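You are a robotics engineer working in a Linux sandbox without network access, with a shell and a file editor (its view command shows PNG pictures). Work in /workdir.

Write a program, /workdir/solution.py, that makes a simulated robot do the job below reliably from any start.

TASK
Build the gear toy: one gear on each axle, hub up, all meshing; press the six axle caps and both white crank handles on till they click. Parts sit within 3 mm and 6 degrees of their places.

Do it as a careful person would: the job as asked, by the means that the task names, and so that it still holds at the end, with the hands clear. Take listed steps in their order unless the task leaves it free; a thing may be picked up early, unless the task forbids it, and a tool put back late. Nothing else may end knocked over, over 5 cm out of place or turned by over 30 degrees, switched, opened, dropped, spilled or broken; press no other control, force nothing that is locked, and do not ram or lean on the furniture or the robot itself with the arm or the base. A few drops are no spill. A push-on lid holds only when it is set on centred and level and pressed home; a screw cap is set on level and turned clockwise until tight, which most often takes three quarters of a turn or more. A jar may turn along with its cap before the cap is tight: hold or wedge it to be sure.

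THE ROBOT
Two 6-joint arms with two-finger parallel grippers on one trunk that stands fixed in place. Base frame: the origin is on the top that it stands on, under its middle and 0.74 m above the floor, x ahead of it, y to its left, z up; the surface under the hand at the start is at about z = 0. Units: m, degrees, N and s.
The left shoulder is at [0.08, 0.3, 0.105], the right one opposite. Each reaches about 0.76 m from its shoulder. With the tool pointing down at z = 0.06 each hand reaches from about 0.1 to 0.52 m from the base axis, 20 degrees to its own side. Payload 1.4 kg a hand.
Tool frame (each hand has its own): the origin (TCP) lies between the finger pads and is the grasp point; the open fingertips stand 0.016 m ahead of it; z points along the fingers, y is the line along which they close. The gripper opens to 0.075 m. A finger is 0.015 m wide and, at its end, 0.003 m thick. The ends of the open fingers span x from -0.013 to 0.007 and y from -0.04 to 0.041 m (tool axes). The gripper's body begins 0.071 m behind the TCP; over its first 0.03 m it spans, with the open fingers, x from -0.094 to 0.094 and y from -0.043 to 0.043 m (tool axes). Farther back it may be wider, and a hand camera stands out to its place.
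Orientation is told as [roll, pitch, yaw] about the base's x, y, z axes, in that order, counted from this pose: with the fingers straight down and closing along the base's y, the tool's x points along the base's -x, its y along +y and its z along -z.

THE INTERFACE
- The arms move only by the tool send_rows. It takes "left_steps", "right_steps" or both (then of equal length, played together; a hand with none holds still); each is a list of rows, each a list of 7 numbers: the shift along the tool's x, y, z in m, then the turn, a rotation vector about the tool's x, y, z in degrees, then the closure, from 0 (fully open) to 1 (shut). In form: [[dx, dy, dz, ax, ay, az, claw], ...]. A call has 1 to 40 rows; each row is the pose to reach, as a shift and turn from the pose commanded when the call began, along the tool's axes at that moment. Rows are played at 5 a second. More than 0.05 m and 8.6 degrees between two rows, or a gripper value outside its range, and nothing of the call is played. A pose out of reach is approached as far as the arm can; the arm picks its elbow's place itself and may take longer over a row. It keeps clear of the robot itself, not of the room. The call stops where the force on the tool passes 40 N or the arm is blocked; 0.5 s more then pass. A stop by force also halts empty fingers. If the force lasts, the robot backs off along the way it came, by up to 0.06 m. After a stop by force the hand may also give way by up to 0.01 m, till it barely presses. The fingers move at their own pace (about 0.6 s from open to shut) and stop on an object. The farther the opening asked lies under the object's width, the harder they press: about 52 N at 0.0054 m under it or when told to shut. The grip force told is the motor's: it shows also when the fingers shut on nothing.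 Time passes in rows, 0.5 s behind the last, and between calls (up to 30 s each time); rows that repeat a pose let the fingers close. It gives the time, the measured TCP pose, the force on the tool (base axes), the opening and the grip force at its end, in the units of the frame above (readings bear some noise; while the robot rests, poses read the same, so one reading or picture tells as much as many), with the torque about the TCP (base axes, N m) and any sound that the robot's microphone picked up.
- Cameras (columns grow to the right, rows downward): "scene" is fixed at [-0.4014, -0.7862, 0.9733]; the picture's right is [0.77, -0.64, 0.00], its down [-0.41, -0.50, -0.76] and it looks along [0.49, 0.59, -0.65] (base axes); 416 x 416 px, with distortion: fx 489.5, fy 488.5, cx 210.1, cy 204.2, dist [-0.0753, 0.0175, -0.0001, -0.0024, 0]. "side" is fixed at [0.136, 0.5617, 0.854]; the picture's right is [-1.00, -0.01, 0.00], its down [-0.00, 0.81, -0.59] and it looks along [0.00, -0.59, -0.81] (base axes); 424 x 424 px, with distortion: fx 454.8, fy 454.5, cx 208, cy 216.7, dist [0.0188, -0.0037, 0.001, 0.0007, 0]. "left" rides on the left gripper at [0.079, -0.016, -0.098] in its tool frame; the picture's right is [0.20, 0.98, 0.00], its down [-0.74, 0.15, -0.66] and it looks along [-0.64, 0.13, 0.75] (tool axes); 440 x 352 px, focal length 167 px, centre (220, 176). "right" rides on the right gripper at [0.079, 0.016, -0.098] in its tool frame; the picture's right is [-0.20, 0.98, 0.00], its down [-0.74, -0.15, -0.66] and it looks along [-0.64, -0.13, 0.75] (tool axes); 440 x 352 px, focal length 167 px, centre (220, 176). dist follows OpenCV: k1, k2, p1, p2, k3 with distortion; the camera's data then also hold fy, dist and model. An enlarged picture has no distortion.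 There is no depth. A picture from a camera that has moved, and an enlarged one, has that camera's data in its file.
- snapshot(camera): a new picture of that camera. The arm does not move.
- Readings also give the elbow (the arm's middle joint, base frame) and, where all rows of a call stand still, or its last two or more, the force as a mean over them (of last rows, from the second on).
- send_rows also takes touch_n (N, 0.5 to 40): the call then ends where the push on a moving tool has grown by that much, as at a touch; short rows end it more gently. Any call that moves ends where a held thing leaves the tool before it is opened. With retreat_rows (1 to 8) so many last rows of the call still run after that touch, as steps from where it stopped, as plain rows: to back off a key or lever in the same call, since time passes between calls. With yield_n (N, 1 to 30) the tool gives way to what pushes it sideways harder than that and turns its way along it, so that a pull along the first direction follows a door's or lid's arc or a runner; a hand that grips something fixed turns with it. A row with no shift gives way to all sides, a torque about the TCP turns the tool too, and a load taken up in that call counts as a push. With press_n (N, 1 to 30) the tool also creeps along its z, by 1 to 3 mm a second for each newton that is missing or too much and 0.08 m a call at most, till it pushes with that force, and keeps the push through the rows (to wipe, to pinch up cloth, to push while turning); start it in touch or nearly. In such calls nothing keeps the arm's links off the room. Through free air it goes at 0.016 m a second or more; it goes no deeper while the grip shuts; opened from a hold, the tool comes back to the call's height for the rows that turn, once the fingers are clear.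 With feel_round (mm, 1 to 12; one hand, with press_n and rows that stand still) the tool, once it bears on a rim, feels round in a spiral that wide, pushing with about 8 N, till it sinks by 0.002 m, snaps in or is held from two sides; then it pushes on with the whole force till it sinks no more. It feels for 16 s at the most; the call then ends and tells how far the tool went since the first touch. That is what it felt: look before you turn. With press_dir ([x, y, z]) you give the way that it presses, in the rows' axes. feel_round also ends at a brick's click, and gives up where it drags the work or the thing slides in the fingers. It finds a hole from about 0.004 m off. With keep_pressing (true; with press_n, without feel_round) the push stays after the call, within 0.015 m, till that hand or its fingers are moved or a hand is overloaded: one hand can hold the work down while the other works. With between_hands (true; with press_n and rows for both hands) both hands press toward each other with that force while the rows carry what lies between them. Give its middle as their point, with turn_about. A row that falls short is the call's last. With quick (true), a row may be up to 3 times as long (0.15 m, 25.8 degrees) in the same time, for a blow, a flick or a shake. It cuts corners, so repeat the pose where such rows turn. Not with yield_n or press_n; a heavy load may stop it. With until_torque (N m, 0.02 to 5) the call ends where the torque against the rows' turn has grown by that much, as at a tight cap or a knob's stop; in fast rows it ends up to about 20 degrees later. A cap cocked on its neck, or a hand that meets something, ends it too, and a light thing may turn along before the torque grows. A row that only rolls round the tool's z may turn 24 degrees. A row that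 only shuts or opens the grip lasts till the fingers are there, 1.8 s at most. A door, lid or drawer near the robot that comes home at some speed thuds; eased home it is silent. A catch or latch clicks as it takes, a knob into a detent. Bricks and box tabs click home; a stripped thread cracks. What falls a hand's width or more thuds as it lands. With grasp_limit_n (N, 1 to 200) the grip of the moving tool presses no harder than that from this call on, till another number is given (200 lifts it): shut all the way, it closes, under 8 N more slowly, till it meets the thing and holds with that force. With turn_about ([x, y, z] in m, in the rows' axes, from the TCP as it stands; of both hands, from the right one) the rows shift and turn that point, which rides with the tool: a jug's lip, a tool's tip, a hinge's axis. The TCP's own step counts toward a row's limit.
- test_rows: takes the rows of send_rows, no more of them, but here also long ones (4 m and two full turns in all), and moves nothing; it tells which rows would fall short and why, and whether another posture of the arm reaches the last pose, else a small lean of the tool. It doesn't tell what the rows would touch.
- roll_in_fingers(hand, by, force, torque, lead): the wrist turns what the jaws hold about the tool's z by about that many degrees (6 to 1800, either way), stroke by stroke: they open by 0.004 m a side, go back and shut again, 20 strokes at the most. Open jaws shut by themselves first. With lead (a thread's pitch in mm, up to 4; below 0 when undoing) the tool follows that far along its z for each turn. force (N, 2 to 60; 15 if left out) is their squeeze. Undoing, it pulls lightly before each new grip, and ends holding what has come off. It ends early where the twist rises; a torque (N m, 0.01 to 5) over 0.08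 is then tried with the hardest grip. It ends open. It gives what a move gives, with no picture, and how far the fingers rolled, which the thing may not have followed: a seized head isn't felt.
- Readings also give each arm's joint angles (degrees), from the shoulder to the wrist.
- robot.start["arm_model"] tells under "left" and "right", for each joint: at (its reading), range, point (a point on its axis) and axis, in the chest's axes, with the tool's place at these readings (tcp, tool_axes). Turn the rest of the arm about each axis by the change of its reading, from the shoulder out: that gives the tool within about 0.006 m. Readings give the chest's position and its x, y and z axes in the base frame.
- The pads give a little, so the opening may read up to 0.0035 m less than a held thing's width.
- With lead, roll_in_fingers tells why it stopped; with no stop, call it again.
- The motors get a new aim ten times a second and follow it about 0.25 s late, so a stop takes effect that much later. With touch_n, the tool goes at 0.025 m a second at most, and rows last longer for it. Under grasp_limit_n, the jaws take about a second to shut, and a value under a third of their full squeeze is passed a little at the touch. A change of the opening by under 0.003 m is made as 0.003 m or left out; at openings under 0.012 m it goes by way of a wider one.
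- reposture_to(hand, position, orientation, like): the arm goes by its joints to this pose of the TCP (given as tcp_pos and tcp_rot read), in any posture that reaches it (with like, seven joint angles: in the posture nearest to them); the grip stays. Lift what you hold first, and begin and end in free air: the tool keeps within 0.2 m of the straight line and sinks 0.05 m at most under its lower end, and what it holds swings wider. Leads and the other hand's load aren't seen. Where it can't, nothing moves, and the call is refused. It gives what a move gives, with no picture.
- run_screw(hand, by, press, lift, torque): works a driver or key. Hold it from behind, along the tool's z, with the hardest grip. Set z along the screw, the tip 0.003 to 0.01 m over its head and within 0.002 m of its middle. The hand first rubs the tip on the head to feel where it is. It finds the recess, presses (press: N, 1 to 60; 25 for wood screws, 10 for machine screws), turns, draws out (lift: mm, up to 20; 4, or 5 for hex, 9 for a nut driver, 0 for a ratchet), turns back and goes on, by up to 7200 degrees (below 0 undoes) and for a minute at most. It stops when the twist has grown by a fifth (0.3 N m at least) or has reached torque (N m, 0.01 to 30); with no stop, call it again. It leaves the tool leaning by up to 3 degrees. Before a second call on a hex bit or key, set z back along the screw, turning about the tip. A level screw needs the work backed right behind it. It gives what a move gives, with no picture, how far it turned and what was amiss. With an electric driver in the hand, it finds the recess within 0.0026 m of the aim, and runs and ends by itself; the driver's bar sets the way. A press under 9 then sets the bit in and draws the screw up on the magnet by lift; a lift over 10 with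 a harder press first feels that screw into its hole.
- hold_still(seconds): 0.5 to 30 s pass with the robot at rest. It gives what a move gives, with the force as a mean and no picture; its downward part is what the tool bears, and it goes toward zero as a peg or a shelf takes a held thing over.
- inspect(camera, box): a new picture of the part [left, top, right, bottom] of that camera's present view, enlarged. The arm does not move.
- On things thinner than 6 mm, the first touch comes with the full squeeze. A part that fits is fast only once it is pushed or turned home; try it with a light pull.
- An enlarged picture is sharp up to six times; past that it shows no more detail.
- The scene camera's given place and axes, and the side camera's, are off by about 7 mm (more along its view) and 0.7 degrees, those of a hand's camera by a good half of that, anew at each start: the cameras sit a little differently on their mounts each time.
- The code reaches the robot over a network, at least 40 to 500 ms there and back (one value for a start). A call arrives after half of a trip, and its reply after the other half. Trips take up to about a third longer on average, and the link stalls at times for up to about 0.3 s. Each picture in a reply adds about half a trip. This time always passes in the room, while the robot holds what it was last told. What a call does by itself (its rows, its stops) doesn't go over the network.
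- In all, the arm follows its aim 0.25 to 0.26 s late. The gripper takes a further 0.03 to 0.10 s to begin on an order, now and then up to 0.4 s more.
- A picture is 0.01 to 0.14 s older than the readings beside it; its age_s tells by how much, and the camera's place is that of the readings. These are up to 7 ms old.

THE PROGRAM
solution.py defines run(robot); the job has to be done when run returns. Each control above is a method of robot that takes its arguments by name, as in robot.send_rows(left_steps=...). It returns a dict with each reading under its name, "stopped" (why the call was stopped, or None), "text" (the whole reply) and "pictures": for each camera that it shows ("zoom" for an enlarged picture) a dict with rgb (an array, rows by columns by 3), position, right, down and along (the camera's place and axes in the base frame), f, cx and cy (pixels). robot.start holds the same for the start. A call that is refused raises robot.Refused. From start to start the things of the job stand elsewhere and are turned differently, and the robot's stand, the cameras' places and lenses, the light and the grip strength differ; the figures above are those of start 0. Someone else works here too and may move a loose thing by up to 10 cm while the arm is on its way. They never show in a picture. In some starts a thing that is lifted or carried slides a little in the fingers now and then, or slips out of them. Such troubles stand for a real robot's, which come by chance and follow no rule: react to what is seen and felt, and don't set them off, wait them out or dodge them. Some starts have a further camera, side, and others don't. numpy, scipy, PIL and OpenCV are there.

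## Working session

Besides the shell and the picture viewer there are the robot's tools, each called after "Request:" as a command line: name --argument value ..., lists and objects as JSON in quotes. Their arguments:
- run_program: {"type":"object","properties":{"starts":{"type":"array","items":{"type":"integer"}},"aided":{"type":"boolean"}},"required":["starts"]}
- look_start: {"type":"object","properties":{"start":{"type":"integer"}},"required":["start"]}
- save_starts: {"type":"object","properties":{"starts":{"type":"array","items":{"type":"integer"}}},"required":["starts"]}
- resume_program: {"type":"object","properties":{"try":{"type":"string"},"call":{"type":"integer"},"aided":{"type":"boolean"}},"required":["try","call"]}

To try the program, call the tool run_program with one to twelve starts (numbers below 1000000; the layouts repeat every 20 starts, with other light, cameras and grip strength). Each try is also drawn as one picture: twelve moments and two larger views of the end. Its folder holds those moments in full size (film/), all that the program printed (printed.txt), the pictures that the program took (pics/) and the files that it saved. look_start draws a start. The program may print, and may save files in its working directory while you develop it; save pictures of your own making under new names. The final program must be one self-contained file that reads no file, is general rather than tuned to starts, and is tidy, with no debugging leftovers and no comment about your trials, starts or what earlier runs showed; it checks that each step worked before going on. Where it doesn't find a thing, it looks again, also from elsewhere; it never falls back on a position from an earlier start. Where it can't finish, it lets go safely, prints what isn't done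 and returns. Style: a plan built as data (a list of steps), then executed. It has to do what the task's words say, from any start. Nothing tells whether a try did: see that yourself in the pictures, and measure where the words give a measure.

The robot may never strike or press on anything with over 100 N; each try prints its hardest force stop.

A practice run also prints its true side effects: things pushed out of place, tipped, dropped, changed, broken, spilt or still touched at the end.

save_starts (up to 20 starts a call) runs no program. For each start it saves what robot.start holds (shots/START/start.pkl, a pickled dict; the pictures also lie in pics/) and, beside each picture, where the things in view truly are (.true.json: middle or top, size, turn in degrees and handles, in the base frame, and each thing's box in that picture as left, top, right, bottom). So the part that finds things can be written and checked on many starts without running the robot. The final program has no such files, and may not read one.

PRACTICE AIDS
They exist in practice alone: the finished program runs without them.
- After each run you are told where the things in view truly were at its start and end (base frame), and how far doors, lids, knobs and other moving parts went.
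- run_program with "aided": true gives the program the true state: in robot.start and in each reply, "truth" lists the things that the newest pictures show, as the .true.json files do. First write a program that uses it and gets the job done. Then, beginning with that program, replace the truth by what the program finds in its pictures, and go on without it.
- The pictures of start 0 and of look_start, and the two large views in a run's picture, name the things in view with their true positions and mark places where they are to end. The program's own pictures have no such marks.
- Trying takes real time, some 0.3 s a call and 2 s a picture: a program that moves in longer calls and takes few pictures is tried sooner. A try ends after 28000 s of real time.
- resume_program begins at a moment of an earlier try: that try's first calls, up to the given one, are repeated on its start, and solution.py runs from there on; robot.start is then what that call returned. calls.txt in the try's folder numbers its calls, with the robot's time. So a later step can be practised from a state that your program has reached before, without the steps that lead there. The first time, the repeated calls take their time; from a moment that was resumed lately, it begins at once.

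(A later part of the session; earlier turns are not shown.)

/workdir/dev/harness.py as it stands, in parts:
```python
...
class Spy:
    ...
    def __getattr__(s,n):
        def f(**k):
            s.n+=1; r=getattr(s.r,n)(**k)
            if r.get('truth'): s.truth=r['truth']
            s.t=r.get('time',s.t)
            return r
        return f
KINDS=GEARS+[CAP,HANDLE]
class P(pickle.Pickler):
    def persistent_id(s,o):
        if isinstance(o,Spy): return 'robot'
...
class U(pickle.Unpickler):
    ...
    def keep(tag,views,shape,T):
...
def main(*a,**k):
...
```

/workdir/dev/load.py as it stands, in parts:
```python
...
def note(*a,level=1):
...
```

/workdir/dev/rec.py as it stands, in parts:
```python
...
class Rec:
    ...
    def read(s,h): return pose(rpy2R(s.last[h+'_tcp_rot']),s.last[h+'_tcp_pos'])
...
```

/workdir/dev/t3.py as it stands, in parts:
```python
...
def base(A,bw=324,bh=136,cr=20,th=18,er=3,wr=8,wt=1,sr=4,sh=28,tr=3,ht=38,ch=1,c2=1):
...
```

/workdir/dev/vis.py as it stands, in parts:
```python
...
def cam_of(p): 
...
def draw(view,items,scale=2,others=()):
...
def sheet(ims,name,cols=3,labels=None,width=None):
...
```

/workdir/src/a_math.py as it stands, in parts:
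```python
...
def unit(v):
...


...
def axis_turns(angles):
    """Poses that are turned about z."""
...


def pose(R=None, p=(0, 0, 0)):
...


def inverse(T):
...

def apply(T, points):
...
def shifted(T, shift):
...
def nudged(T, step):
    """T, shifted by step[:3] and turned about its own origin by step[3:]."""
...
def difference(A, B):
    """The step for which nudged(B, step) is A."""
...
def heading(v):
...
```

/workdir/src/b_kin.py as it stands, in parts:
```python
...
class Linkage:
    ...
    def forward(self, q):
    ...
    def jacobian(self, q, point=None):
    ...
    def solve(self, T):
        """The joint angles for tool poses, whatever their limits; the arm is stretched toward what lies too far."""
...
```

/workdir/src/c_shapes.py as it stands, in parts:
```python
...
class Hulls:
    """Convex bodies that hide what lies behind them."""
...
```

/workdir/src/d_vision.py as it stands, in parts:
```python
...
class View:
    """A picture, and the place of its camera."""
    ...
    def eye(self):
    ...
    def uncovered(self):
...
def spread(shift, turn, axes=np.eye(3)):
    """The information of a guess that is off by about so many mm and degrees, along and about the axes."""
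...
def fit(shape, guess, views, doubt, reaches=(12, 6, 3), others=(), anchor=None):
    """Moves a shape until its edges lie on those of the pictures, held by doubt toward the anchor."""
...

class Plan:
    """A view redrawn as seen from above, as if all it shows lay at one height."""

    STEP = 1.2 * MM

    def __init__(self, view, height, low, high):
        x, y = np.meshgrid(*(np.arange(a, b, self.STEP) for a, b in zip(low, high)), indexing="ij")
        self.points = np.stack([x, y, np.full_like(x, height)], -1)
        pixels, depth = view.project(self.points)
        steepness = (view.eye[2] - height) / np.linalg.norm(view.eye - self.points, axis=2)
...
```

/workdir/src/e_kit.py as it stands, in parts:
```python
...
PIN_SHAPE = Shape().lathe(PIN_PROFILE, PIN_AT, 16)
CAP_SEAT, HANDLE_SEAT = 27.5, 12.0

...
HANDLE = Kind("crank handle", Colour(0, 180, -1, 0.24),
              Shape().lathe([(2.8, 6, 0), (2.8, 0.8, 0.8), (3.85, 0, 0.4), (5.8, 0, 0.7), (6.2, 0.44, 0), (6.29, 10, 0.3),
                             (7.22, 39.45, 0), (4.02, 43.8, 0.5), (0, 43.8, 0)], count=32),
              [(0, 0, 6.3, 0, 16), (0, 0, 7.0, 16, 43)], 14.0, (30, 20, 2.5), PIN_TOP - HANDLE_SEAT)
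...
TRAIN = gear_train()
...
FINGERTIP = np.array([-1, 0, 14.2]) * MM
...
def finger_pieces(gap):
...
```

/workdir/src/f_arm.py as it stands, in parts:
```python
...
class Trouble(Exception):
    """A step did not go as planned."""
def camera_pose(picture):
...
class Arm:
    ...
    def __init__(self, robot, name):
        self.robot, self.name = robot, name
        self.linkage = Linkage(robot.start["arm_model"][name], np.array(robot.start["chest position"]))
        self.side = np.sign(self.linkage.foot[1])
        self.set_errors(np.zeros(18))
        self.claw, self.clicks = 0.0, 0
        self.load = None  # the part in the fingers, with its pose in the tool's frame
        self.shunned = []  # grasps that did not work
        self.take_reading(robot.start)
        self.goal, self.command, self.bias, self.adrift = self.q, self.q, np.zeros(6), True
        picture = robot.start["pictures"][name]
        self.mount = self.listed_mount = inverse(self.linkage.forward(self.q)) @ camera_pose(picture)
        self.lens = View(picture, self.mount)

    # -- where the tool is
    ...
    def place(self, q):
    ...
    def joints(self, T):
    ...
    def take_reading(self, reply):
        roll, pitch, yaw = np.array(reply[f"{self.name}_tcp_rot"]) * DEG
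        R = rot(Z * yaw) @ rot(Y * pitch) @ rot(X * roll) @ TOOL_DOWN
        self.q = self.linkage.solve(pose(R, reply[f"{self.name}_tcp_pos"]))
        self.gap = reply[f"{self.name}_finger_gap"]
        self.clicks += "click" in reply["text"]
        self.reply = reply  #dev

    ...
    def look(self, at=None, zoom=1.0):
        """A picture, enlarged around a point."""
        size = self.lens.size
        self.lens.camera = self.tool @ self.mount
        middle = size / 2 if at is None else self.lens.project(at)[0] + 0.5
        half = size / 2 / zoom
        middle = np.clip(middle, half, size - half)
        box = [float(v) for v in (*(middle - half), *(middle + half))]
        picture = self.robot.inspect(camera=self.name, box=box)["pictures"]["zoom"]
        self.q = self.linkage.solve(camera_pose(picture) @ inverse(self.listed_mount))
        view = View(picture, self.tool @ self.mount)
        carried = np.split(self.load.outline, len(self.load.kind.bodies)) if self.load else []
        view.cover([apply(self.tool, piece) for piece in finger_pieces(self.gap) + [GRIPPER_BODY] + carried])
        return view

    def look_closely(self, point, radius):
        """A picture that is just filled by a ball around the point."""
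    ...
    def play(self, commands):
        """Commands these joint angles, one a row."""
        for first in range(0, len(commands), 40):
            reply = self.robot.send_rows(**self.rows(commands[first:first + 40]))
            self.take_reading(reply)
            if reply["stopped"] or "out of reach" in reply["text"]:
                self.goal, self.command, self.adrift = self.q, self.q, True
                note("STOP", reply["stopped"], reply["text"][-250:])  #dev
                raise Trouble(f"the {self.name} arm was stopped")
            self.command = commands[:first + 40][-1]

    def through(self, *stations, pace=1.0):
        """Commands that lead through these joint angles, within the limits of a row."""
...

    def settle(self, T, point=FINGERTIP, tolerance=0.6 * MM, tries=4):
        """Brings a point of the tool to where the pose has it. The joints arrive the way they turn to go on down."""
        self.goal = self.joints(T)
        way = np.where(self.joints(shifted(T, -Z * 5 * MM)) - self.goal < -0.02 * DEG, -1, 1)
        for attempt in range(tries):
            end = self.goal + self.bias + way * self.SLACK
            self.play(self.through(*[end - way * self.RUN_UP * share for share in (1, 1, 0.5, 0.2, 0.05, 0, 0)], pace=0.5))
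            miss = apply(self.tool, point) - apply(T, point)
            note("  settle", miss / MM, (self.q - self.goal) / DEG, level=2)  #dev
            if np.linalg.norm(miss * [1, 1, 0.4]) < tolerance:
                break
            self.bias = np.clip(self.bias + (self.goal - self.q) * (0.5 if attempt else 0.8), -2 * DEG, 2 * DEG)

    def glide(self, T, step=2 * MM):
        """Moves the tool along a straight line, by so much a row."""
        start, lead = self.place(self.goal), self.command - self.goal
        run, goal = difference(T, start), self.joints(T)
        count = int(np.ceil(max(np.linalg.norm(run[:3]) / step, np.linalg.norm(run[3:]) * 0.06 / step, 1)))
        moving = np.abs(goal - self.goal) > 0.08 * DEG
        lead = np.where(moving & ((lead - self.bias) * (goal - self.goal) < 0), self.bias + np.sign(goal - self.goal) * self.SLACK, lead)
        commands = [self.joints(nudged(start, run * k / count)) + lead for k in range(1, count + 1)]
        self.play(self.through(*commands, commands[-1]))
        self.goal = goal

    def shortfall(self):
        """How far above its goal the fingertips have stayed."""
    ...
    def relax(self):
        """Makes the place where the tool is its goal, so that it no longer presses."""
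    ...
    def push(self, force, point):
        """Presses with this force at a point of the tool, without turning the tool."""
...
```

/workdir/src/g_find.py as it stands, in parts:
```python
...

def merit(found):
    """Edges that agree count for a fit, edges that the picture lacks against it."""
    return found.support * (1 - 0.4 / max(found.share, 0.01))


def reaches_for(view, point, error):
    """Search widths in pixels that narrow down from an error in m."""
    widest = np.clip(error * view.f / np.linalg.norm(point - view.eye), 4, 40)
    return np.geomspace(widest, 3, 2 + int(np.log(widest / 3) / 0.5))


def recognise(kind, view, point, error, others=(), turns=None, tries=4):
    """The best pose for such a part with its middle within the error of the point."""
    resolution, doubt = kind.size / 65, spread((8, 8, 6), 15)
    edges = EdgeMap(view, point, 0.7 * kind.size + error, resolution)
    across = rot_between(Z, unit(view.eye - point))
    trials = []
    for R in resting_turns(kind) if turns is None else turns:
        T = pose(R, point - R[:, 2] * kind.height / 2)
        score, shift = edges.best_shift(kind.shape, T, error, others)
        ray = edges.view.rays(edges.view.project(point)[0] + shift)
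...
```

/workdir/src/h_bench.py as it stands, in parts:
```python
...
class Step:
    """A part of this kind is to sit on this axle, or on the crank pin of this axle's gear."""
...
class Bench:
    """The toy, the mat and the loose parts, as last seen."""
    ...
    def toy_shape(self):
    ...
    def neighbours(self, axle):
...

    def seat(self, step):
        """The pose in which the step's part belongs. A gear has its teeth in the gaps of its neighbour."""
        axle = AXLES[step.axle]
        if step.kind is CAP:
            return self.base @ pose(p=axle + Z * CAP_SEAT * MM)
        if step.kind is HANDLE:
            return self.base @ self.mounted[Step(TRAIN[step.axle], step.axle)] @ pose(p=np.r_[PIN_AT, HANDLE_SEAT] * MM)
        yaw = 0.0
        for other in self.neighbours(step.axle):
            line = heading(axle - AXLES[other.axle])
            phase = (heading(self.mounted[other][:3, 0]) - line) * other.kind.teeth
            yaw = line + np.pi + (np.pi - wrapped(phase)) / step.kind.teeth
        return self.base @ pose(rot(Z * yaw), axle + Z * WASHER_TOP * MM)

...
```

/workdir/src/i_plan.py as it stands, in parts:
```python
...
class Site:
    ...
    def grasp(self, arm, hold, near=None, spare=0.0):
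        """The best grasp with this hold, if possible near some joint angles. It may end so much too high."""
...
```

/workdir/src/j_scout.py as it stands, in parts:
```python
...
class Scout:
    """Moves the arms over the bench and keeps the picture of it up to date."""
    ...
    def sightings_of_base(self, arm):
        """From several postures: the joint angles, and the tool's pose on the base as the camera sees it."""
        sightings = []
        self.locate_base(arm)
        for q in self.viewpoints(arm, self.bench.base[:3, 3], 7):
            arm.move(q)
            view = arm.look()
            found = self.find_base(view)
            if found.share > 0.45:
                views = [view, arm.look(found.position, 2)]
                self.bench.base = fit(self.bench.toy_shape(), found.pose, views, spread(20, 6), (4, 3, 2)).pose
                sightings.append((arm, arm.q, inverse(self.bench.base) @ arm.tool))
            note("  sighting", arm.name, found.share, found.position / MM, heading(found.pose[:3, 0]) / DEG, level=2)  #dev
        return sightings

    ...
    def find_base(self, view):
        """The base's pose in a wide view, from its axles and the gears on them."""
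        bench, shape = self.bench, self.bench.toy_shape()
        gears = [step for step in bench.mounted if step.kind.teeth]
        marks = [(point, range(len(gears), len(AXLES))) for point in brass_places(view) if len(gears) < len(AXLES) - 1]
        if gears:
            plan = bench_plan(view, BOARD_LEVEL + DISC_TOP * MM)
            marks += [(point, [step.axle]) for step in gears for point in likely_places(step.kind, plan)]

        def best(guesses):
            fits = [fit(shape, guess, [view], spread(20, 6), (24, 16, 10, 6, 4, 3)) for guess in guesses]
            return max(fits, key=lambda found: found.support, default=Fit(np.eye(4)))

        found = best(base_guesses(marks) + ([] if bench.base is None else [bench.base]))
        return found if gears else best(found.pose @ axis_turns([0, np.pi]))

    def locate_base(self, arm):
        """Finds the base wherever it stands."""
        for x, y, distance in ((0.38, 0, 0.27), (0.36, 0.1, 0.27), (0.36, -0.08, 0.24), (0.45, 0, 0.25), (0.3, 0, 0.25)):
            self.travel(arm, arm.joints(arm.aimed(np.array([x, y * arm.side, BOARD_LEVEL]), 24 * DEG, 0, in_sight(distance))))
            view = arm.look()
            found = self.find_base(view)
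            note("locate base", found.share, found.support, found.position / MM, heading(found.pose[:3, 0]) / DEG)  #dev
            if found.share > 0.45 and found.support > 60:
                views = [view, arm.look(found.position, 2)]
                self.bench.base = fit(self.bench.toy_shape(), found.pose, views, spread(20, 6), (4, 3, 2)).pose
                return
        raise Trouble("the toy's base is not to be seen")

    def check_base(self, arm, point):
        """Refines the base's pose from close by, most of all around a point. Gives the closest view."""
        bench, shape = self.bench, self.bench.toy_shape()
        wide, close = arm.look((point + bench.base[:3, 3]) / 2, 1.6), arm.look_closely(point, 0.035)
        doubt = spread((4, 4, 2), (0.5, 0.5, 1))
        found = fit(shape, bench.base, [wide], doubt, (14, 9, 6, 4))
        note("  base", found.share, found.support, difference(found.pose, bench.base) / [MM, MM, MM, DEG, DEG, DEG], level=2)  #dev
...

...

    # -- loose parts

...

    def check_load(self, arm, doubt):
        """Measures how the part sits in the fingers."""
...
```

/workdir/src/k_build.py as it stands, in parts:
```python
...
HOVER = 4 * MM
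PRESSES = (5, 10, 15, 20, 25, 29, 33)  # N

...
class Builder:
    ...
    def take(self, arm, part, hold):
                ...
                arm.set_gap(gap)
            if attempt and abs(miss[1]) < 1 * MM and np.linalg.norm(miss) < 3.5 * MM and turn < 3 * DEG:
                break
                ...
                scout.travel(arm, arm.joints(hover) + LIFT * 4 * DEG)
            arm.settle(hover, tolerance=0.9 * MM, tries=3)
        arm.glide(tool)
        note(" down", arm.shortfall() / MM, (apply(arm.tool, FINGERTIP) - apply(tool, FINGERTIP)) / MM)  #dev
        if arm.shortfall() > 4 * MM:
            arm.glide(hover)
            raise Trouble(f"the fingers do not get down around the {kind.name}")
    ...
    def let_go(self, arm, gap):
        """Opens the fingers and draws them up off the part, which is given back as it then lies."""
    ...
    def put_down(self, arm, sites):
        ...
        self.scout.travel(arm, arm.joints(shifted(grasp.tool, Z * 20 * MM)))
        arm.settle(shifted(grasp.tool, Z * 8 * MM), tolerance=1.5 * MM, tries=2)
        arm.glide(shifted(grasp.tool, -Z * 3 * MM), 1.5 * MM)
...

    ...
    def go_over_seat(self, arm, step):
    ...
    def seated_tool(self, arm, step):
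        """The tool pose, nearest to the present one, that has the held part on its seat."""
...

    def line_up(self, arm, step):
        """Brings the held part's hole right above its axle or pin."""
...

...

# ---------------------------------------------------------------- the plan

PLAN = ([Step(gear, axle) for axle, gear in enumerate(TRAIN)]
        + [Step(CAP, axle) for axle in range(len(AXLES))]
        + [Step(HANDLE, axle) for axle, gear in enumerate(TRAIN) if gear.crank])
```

```bash
cd /workdir/dev; ls ../runs/011_start10/pics | head -12; cat >> vis.py <<'E'
def pics_of(run,lo=0,hi=10**6):
    out=[]
    for f in sorted(glob.glob(f'/workdir/runs/{run}/pics/*.json')):
        if f.endswith('.true.json'): continue
        n=int(os.path.basename(f).split('_')[0])
        if lo<=n<=hi:
            j=json.load(open(f)); j['rgb']=cv2.imread(f[:-5]+'.png')[...,::-1].copy(); out.append((os.path.basename(f)[:-5],j))
    return out
def kept(path):
    d=pickle.load(open(path,'rb')); V=[]
    for v in d['views']:
        w=View(dict(rgb=cv2.imdecode(v['png'],1),f=v['f'],cx=v['cx'],cy=v['cy']),v['camera']); w.covered=cv2.imdecode(v['covered'],0); V.append(w)
    d['views']=V; d['kind']=None if d['kind'] is None else (GEARS+[CAP,HANDLE])[d['kind']]
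    if d['kind']: d['shape']=d['kind'].shape
    T=d['truth']; d['truth']=T['things'] if isinstance(T,dict) else T
    return d
E
cat > t28.py <<'E'
from vis import *
P=[(n,p) for n,p in pics_of('011_start10',0,45) if p['f']<170 and 'zoom' in n]
sc=Scout(Bench([])); ims=[];L=[]
for n,p in P:
    v=View(p,cam_of(p)); F=sc.find_base(v); print(n,round(F.share,2),round(F.support),(F.position/MM).round(),(F.axis/DEG).round(1))
    if .4<F.share<.7: ims.append(draw(v,[(sc.bench.toy_shape(),F.pose)])); L.append(n)
sheet(ims[:4],'a',2,L,width=700)
E
python t28.py
```

```text
000_left.json
000_left.png
000_right.json
000_right.png
000_scene.json
000_scene.png
000_side.json
000_side.png
003_left.json
003_left.png
004_zoom.json
004_zoom.png
004_zoom 0.0 0 [0. 0. 0.] [ 0.   0.  57.3]
010_zoom 0.29 41 [ 311. -179.   37.] [-4.1  5.1 56.9]
014_zoom 0.79 241 [356. -25.  31.] [-1.4 -2.5 57.2]
018_zoom 0.81 268 [357. -28.  36.] [-1.8 -2.2 57.2]
022_zoom 0.5 173 [368. -23.  36.] [ 3.  -2.5 57.2]
025_zoom 0.79 238 [358. -25.  31.] [-1.1 -2.4 57.2]
029_zoom 0.55 141 [355. -38.  27.] [ 0.9 -3.4 57.2]
032_zoom 0.79 221 [344. -34.  29.] [-0.9 -1.9 57.3]
036_zoom 0.8 229 [346. -35.  33.] [-1.2 -1.1 57.3]
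040_zoom 0.83 310 [354. -24.  45.] [-1.5 -2.4 57.2]
```

View /workdir/view/a.png

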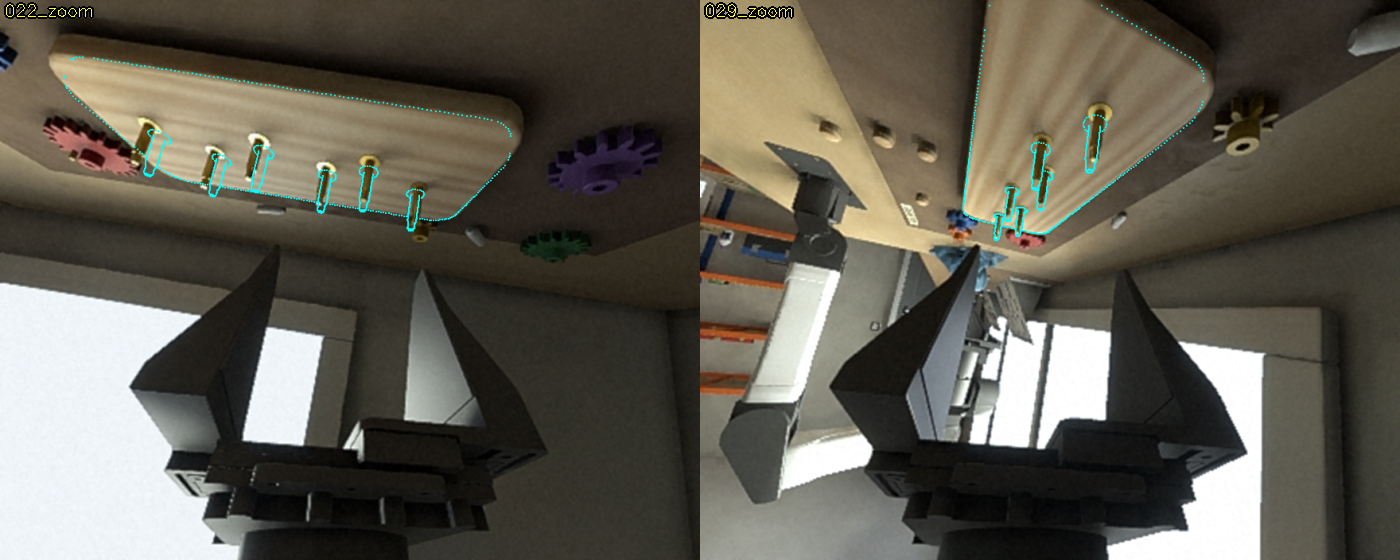

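```bash
cd /workdir; python - <<'E'
def sub(p,a,b):
    s=open(p).read(); assert s.count(a)==1,(p,a,s.count(a)); open(p,'w').write(s.replace(a,b))
p='src/f_arm.py'
sub(p,"""        self.take_reading(robot.start)
        self.goal, self.command, self.bias, self.adrift = self.q, self.q, np.zeros(6), True
""","""        self.misreadings = [np.zeros(6)]  # how the tool's pose by the camera's place differs from its reading
        self.take_reading(robot.start)
        self.goal, self.command, self.bias, self.adrift = self.q, self.q, np.zeros(6), True
        self.way = None  # the way each joint came to rest, while the arm stands settled
""")
sub(p,"""        self.q = self.linkage.solve(pose(R, reply[f"{self.name}_tcp_pos"]))
""","""        self.reading = pose(R, reply[f"{self.name}_tcp_pos"])
        self.q = self.linkage.solve(self.reading @ nudged(np.eye(4), np.median(self.misreadings, axis=0)))
""")
sub(p,"""        self.q = self.linkage.solve(camera_pose(picture) @ inverse(self.listed_mount))
""","""        T = camera_pose(picture) @ inverse(self.listed_mount)
        self.misreadings.append(difference(inverse(self.reading) @ T, np.eye(4)))
        self.q = self.linkage.solve(T)
""")
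sub(p,"""        self.listed_mount = inverse(self.linkage.forward(self.q)) @ camera_pose(
            self.robot.snapshot(camera=self.name)["pictures"][self.name])
""","")
sub(p,"""        for first in range(0, len(commands), 40):
""","""        self.way = None
        for first in range(0, len(commands), 40):
""")
s=open(p).read(); a=s.index("    def settle("); b=s.index("    def glide(")
s=s[:a]+'''    def learn_bias(self):
        """Corrects the coming commands by how far the settled tool is off its goal."""
        scale = 1 / np.repeat([0.3 * MM, 0.15 * DEG], 3)
        J = self.linkage.jacobian(self.goal) * scale[:, None]
        miss = difference(self.linkage.forward(self.goal), self.linkage.forward(self.q)) * scale
        self.bias = np.clip(self.bias + np.linalg.solve(J.T @ J + np.eye(6) / (0.6 * DEG) ** 2, J.T @ miss), -2 * DEG, 2 * DEG)

    def settle(self, T):
        """Brings the tool to the pose. Each joint runs up the way it turns to go on down, so it arrives alike each time."""
        goal = self.joints(T)
        for _ in range(3):
            way = np.where(self.joints(shifted(T, -Z * 5 * MM)) - goal < -0.02 * DEG, -1, 1)
            if self.way is not None and np.abs(goal - self.goal).max() < 5 * DEG:
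                way = self.way
                self.learn_bias()
            end = goal + self.bias + way * self.SLACK
            self.play(self.through(*[end - way * self.RUN_UP * share for share in (1, 1, 0.5, 0.2, 0.05, 0, 0)], pace=0.5))
            self.goal, self.way = goal, way
            miss = apply(self.tool, FINGERTIP) - apply(T, FINGERTIP)
            note("  settle", miss / MM, difference(self.tool, T)[3:] / DEG, level=2)  #dev
            if np.linalg.norm(miss * [1, 1, 0.5]) < 1.2 * MM:
                break

'''+s[b:]
open(p,'w').write(s)

p='src/d_vision.py'
sub(p,'''class Plan:
''','''def merit(found):
    """Edges that agree count for a fit, edges that the picture lacks against it."""
    return found.support * (1 - 0.4 / max(found.share, 0.01))


def shaken(shape, found, views, doubt, shift, good, others=()):
    """Frees a fit from the wrong edges, by starting it anew from all around, till its share is good."""
    for _ in range(3):
        if not 0.25 < found.share < good:
            break
        guesses = [shifted(found.pose, shift * unit(way)) for way in itertools.product((-1, 0, 1), repeat=3) if np.abs(way).sum() % 2]
        best = max((fit(shape, guess, views, doubt, (7, 5, 3), others) for guess in guesses), key=merit)
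        if merit(best) < merit(found) + 1:
            break
        found = best
    return found


class Plan:
''')
sub('src/g_find.py','''def merit(found):
    """Edges that agree count for a fit, edges that the picture lacks against it."""
    return found.support * (1 - 0.4 / max(found.share, 0.01))


''','')
p='src/j_scout.py'
sub(p,"""        return found if gears else best(found.pose @ axis_turns([0, np.pi]))
""","""        guesses = found.pose @ axis_turns([0] if gears else [0, np.pi])
        return max((shaken(shape, best([guess]), [view], spread(20, 6), 9 * MM, 0.7) for guess in guesses), key=merit)
""")
E
cd dev; cat > t28.py <<'E'
from vis import *
for run in ('011_start10','011_start6'):
  P=[(n,p) for n,p in pics_of(run,12,80) if p['f']<170 and 'zoom' in n]
  sc=Scout(Bench([])); ims=[];L=[]
  for n,p in P:
    t=time.time(); v=View(p,cam_of(p)); F=sc.find_base(v); print(n,round(F.share,2),round(F.support),(F.position/MM).round(),(F.axis/DEG).round(1),round(heading(F.pose[:3,0])/DEG),round(time.time()-t,1))
E
python t28.py
```

```text
014_zoom 0.79 241 [356. -25.  31.] [-1.4 -2.5 57.2] -90 1.0
018_zoom 0.81 268 [357. -28.  36.] [-1.8 -2.2 57.2] -90 0.9
022_zoom 0.84 318 [356. -23.  36.] [-1.8 -2.3 57.2] -90 1.1
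025_zoom 0.79 238 [358. -25.  31.] [-1.1 -2.4 57.2] -89 0.8
029_zoom 0.77 202 [354. -29.  26.] [-1.5 -2.2 57.2] -90 0.9
032_zoom 0.79 221 [344. -34.  29.] [-0.9 -1.9 57.3] -91 0.7
036_zoom 0.8 229 [346. -35.  33.] [-1.2 -1.1 57.3] -91 0.7
040_zoom 0.83 310 [354. -24.  45.] [-1.5 -2.4 57.2] -91 0.7
047_zoom 0.8 248 [350.  -7.  36.] [-3.4 -3.3 57.1] -91 0.7
051_zoom 0.82 236 [346.  -4.  35.] [-2.9 -3.7 57.1] -91 0.8
054_zoom 0.8 255 [351. -12.  48.] [-3.5 -3.3 57.1] -91 1.0
058_zoom 0.79 223 [354. -17.  40.] [-3.9 -1.7 57.1] -91 0.8
061_zoom 0.78 227 [348. -15.  31.] [-3.3 -1.3 57.2] -90 0.7
065_zoom 0.8 195 [343.  -9.  28.] [-2.9 -2.5 57.2] -91 0.7
069_zoom 0.38 129 [373.  85.  17.] [-8.7  7.8 56.1] -99 1.1
072_zoom 0.78 283 [339.  -7.  28.] [-2.7 -4.7 57. ] -91 1.1
079_zoom 0.78 239 [356. -25.  31.] [-1.4 -2.5 57.2] -90 1.0
015_zoom 0.83 261 [387.  29.  21.] [ 3.5 -1.8 57.2] -90 0.8
018_zoom 0.83 281 [388.  27.  23.] [ 3.5 -1.8 57.2] -90 0.8
022_zoom 0.8 253 [390.  25.  11.] [ 3.5 -1.3 57.2] -90 0.8
025_zoom 0.83 299 [393.  30.  16.] [ 2.6 -2.4 57.2] -90 0.8
029_zoom 0.81 284 [396.  31.  32.] [ 2.3 -2.9 57.2] -90 0.7
033_zoom 0.71 189 [384.  16.  19.] [ 4.6 -0.1 57.1] -89 0.7
036_zoom 0.84 227 [382.  14.  30.] [ 5.4  0.1 57. ] -89 0.8
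040_zoom 0.85 213 [387.  23.  30.] [ 4.5 -1.5 57.1] -90 0.7
047_zoom 0.82 251 [400.  34.  34.] [-0.5 -3.5 57.2] -90 0.9
051_zoom 0.83 258 [403.  31.  35.] [-0.6 -3.5 57.2] -90 0.9
054_zoom 0.83 258 [402.  31.  41.] [-0.7 -3.4 57.2] -90 0.9
058_zoom 0.85 326 [399.  29.  32.] [ 0.2 -3.9 57.2] -90 0.8
061_zoom 0.86 333 [402.  27.  29.] [ 0.2 -3.8 57.2] -90 0.9
065_zoom 0.88 196 [393.  38.  31.] [-0.3 -3.7 57.2] -90 0.8
069_zoom 0.84 249 [389.  33.  38.] [-0.6 -2.9 57.2] -91 0.6
072_zoom 0.83 231 [398.  34.  41.] [-1.1 -3.  57.2] -90 0.8
080_zoom 0.0 0 [0. 0. 0.] [ 0.   0.  57.3] 0 0.1
```

```bash
cd /workdir; python - <<'E'
def sub(p,a,b):
    s=open(p).read(); assert s.count(a)==1,(p,a,s.count(a)); open(p,'w').write(s.replace(a,b))
def cut(p,a,b,new):
    s=open(p).read(); i=s.index(a); j=s.index(b,i) if b else len(s); open(p,'w').write(s[:i]+new+s[j:])
sub('src/e_kit.py','CAP_SEAT, HANDLE_SEAT = 27.5, 12.0','CAP_SEAT, HANDLE_SEAT = 28.1, 12.0')
p='src/j_scout.py'
sub(p,"            if found.share > 0.45:\n                views = [view, arm.look(found.position, 2)]\n                self.bench.base = fit(self.bench.toy_shape(), found.pose, views, spread(20, 6), (4, 3, 2)).pose\n                sightings",
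"            if found.share > 0.6:\n                views = [view, arm.look(found.position, 2)]\n                self.bench.base = fit(self.bench.toy_shape(), found.pose, views, spread(20, 6), (4, 3, 2)).pose\n                sightings")
sub(p,"found.share > 0.45 and found.support > 60","found.share > 0.55 and found.support > 60")
cut(p,"    def check_base(","    # -- loose parts",'''    def check_base(self, arm, close):
        """Refines the base's pose from where the arm is, with the help of a close view. Gives both views."""
        bench, shape = self.bench, self.bench.toy_shape()
        views = [arm.look((apply(arm.tool, Z * 0.03) + bench.base[:3, 3]) / 2, 1.6), close]
        doubt = spread((4, 4, 2), (0.5, 0.5, 1))
        found = shaken(shape, fit(shape, bench.base, views[:1], doubt, (14, 9, 6, 4)), views[:1], doubt, 5 * MM, 0.62)
        note("  base", found.share, found.support, difference(found.pose, bench.base) / [MM, MM, MM, DEG, DEG, DEG], level=2)  #dev
        if found.share < 0.5:
            keep("base_lost", views, shape, found.pose)  #dev
            return None
        bench.base = fit(shape, found.pose, views, doubt, (5, 3, 2), anchor=bench.base).pose
        keep("base", views, shape, bench.base)  #dev
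        return views

    def check_mounted(self, step, views):
        """Refines the turn of a mounted part, and tells how high above its seat it is; None if it does not show there."""
        bench, kind = self.bench, step.kind
        T = bench.base @ bench.mounted[step]
        others = [(other.kind.shape, bench.base @ place) for other, place in bench.mounted.items() if other != step]
        doubt = spread((0.4, 0.4, 3), (1, 1, 10))
        turns = np.arange(-2, 3) * 2 * np.pi / 5 / kind.teeth if kind.teeth else [0.0]
        found = max((fit(kind.shape, guess, views, doubt, (9, 6, 4, 3), others) for guess in T @ axis_turns(turns)), key=merit)
        note("  mounted", kind.name, found.share, found.support, difference(found.pose, T) / [MM, MM, MM, DEG, DEG, DEG], level=2)  #dev
        keep("mounted%d" % step.axle, views, kind.shape, found.pose)  #dev
        if found.share < 0.4:
            return None
        yaw = heading((inverse(bench.base) @ found.pose)[:3, 0])
        bench.mounted[step] = pose(rot(Z * yaw), bench.mounted[step][:3, 3])
        return (found.position - T[:3, 3]) @ T[:3, 2]

''')
cut(p,"    def check_load(",None,'''    def check_load(self, arm, doubt, also=None):
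        """Measures how the part sits in the fingers. Gives the view, which may also show some point."""
        kind = arm.load.kind
        if not -4 * MM < arm.gap - kind.width < 2.5 * MM:
            raise Trouble(f"the {kind.name} is not in the fingers")
        middle = apply(arm.tool, arm.load.middle)
        toward = np.zeros(3) if also is None else unit(also - middle) * 8 * MM
        close = arm.look_closely(middle + toward, 0.55 * kind.size + 2 * MM + np.linalg.norm(toward))
        view, tool = close.uncovered(), arm.tool
        T, fingers = tool @ arm.load.pose, [(Hulls(finger_pieces(arm.gap)), tool)]
        found = fit(kind.shape, T, [view], spread(*doubt, tool[:3, :3]), (14, 9, 6, 4, 3), fingers)
        if found.share < 0.55:
            turns = [rot(tool[:3, 1] * angle) @ T[:3, :3] for angle in np.arange(-40, 41, 5) * DEG]
            found = max(found, recognise(kind, view, kind.middle(T), 8 * MM, fingers, turns), key=merit)
        keep("load", [view], kind.shape, found.pose)  #dev
        note("  load", found.share, found.support, arm.gap / MM, difference(inverse(tool) @ found.pose, arm.load.pose) / [MM, MM, MM, DEG, DEG, DEG], level=2)  #dev
        if found.share < 0.35:
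            raise Trouble(f"the {kind.name} does not show in the fingers")
        arm.load.pose = inverse(tool) @ found.pose
        return close
''')
p='src/k_build.py'
sub(p,"""            if attempt and abs(miss[1]) < 1 * MM and np.linalg.norm(miss) < 3.5 * MM and turn < 3 * DEG:""",
"""            if attempt and np.linalg.norm(miss / [2 * MM, 1.3 * MM, 3.5 * MM]) < 1 and turn < 3 * DEG:""")
sub(p,"arm.settle(hover, tolerance=0.9 * MM, tries=3)","arm.settle(hover)")
sub(p,"arm.settle(shifted(grasp.tool, Z * 8 * MM), tolerance=1.5 * MM, tries=2)","arm.settle(shifted(grasp.tool, Z * 8 * MM))")
sub(p,"if arm.shortfall() > 4 * MM:\n            arm.glide(hover)","if arm.shortfall() > 5.5 * MM:\n            arm.glide(hover)")
cut(p,"    def line_up(","# ---------------------------------------------------------------- the plan",'''    def measure(self, arm, step):
        """Looks at the held part and at its seat. Tells whether the toy is where it was."""
        close = self.scout.check_load(arm, ((1, 0.5, 1), (1, 2, 1)), self.bench.seat(step)[:3, 3])
        views = self.scout.check_base(arm, close)
        for gear in self.bench.bearing_on(step) if views else ():
            self.scout.check_mounted(gear, views)
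        return views is not None

    def line_up(self, arm, step):
        """Brings the held part's hole right above its axle or pin."""
        kind = step.kind
        for attempt in range(6):
            if not self.measure(arm, step):
                self.scout.locate_base(arm)
                self.go_over_seat(arm, step)
                continue
            hover = shifted(self.seated_tool(arm, step), self.bench.base[:3, 2] * (kind.travel + HOVER))
            mouth = arm.load.pose[:3, 3]
            miss, turn = apply(arm.tool, mouth) - apply(hover, mouth), difference(arm.tool, hover)[3:]
            note(" line up", miss / MM, turn / DEG)  #dev
            close = np.linalg.norm(miss * [1, 1, 0.25]) < (0.6 + 0.2 * attempt) * MM and np.linalg.norm(turn) < 1.5 * DEG
            if close and arm.way is not None:
                return
            arm.settle(hover)
        raise Trouble("the part does not come to rest above its seat")

    def mount(self, arm, step):
        kind = step.kind
        gap = self.go_over_seat(arm, step)
        for _ in range(3):
            self.line_up(arm, step)
            hover, seated = arm.place(arm.goal), self.seated_tool(arm, step)
            seated = shifted(hover, -Z * (hover[2, 3] - seated[2, 3]))
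            if (self.slide_on if kind.teeth else self.press_on)(arm, seated):
                break
            arm.relax()
            arm.glide(shifted(hover, Z * 3 * MM))
        else:
            raise Trouble(f"the {kind.name} does not go on")
        arm.relax()  #dev
        self.measure(arm, step)  #dev
        note(" seated", step, apply(inverse(self.bench.seat(step)), apply(arm.tool, arm.load.pose[:3, 3])) / MM, "in tool", arm.tool[:3, :3].T @ (apply(arm.tool, arm.load.pose[:3, 3]) - self.bench.seat(step)[:3, 3]) / MM)  #dev
        seat = inverse(self.bench.base) @ self.bench.seat(step)
        part = self.let_go(arm, gap)
        self.bench.mounted[step] = pose(rot(Z * heading((inverse(self.bench.base) @ part.pose)[:3, 0])), seat[:3, 3])
        views = self.scout.check_base(arm, arm.look_closely(part.middle, 0.55 * kind.size + 8 * MM))
        self.scout.check_mounted(step, views)

    def height(self, arm, seated):
        """How far the held part is above its seat."""
        mouth = arm.load.pose[:3, 3]
        return (apply(arm.tool, mouth) - apply(seated, mouth))[2]

    def slide_on(self, arm, seated):
        """Lowers a gear over its axle. Tells whether it went all the way."""
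        travel = arm.load.kind.travel
        for goal, step, most in ((travel - 12 * MM, 1.5 * MM, travel - 4 * MM), (-6 * MM, 2.5 * MM, 4 * MM)):
            arm.glide(shifted(seated, Z * goal), step)
            note(" slide", goal / MM, self.height(arm, seated) / MM, (apply(arm.tool, FINGERTIP) - apply(arm.place(arm.goal), FINGERTIP)) / MM, np.array(arm.reply[f"{arm.name}_wrist_force"]))  #dev
            if self.height(arm, seated) > most:
                return False
        return True

    def press_on(self, arm, seated):
        """Sets a cap or a handle on its tip and presses ever harder. Tells whether it went on."""
        mouth, clicks = arm.load.pose[:3, 3], arm.clicks
        arm.glide(shifted(seated, Z * (arm.load.kind.travel - 6 * MM)), 1.0 * MM)
        for force in PRESSES:
            arm.push(-Z * force, mouth)
            note(" press", force, (apply(arm.tool, mouth) - apply(seated, mouth)) / MM, difference(arm.tool, seated)[3:] / DEG, np.array(arm.reply[f"{arm.name}_wrist_force"]), arm.clicks - clicks)  #dev
            if force > 5 and self.height(arm, seated) > arm.load.kind.travel - 2 * MM:
                return False
            if arm.clicks > clicks:
                break
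        return True


''')
sub(p,"PRESSES = (5, 10, 15, 20, 25, 29, 33)","PRESSES = (2, 4, 7, 10, 13, 16, 19, 22, 25, 28, 31, 34)")
sub('src/h_bench.py','''    def seat(self, step):''','''    def bearing_on(self, step):
        """The mounted gears whose turn the step's seat depends on."""
        return self.neighbours(step.axle) if step.kind.teeth else [Step(TRAIN[step.axle], step.axle)] * (step.kind is HANDLE)

    def seat(self, step):''')
sub('dev/harness.py',"""            s.t=r.get('time',s.t)
""","""            s.t=r.get('time',s.t)
            if n not in('test_rows','inspect','snapshot'):
                odd=[l for l in r['text'].split('\\n') if not l.startswith(('left_','right_','chest','right joints','left joints','time:'))]
                if odd: note('TEXT',n,odd,[k for k in r if not k.startswith(('left','right','chest','time','text','stopped','truth','pictures'))])
""")
E
cat > solution.py <<'E'
import sys; sys.path.insert(0,'/workdir/dev')
from harness import *
def run(robot): main(robot,[PLAN[2],PLAN[8],PLAN[12],PLAN[6]])
E
cd dev; python -c "import harness"
```

```text
(no output)
```

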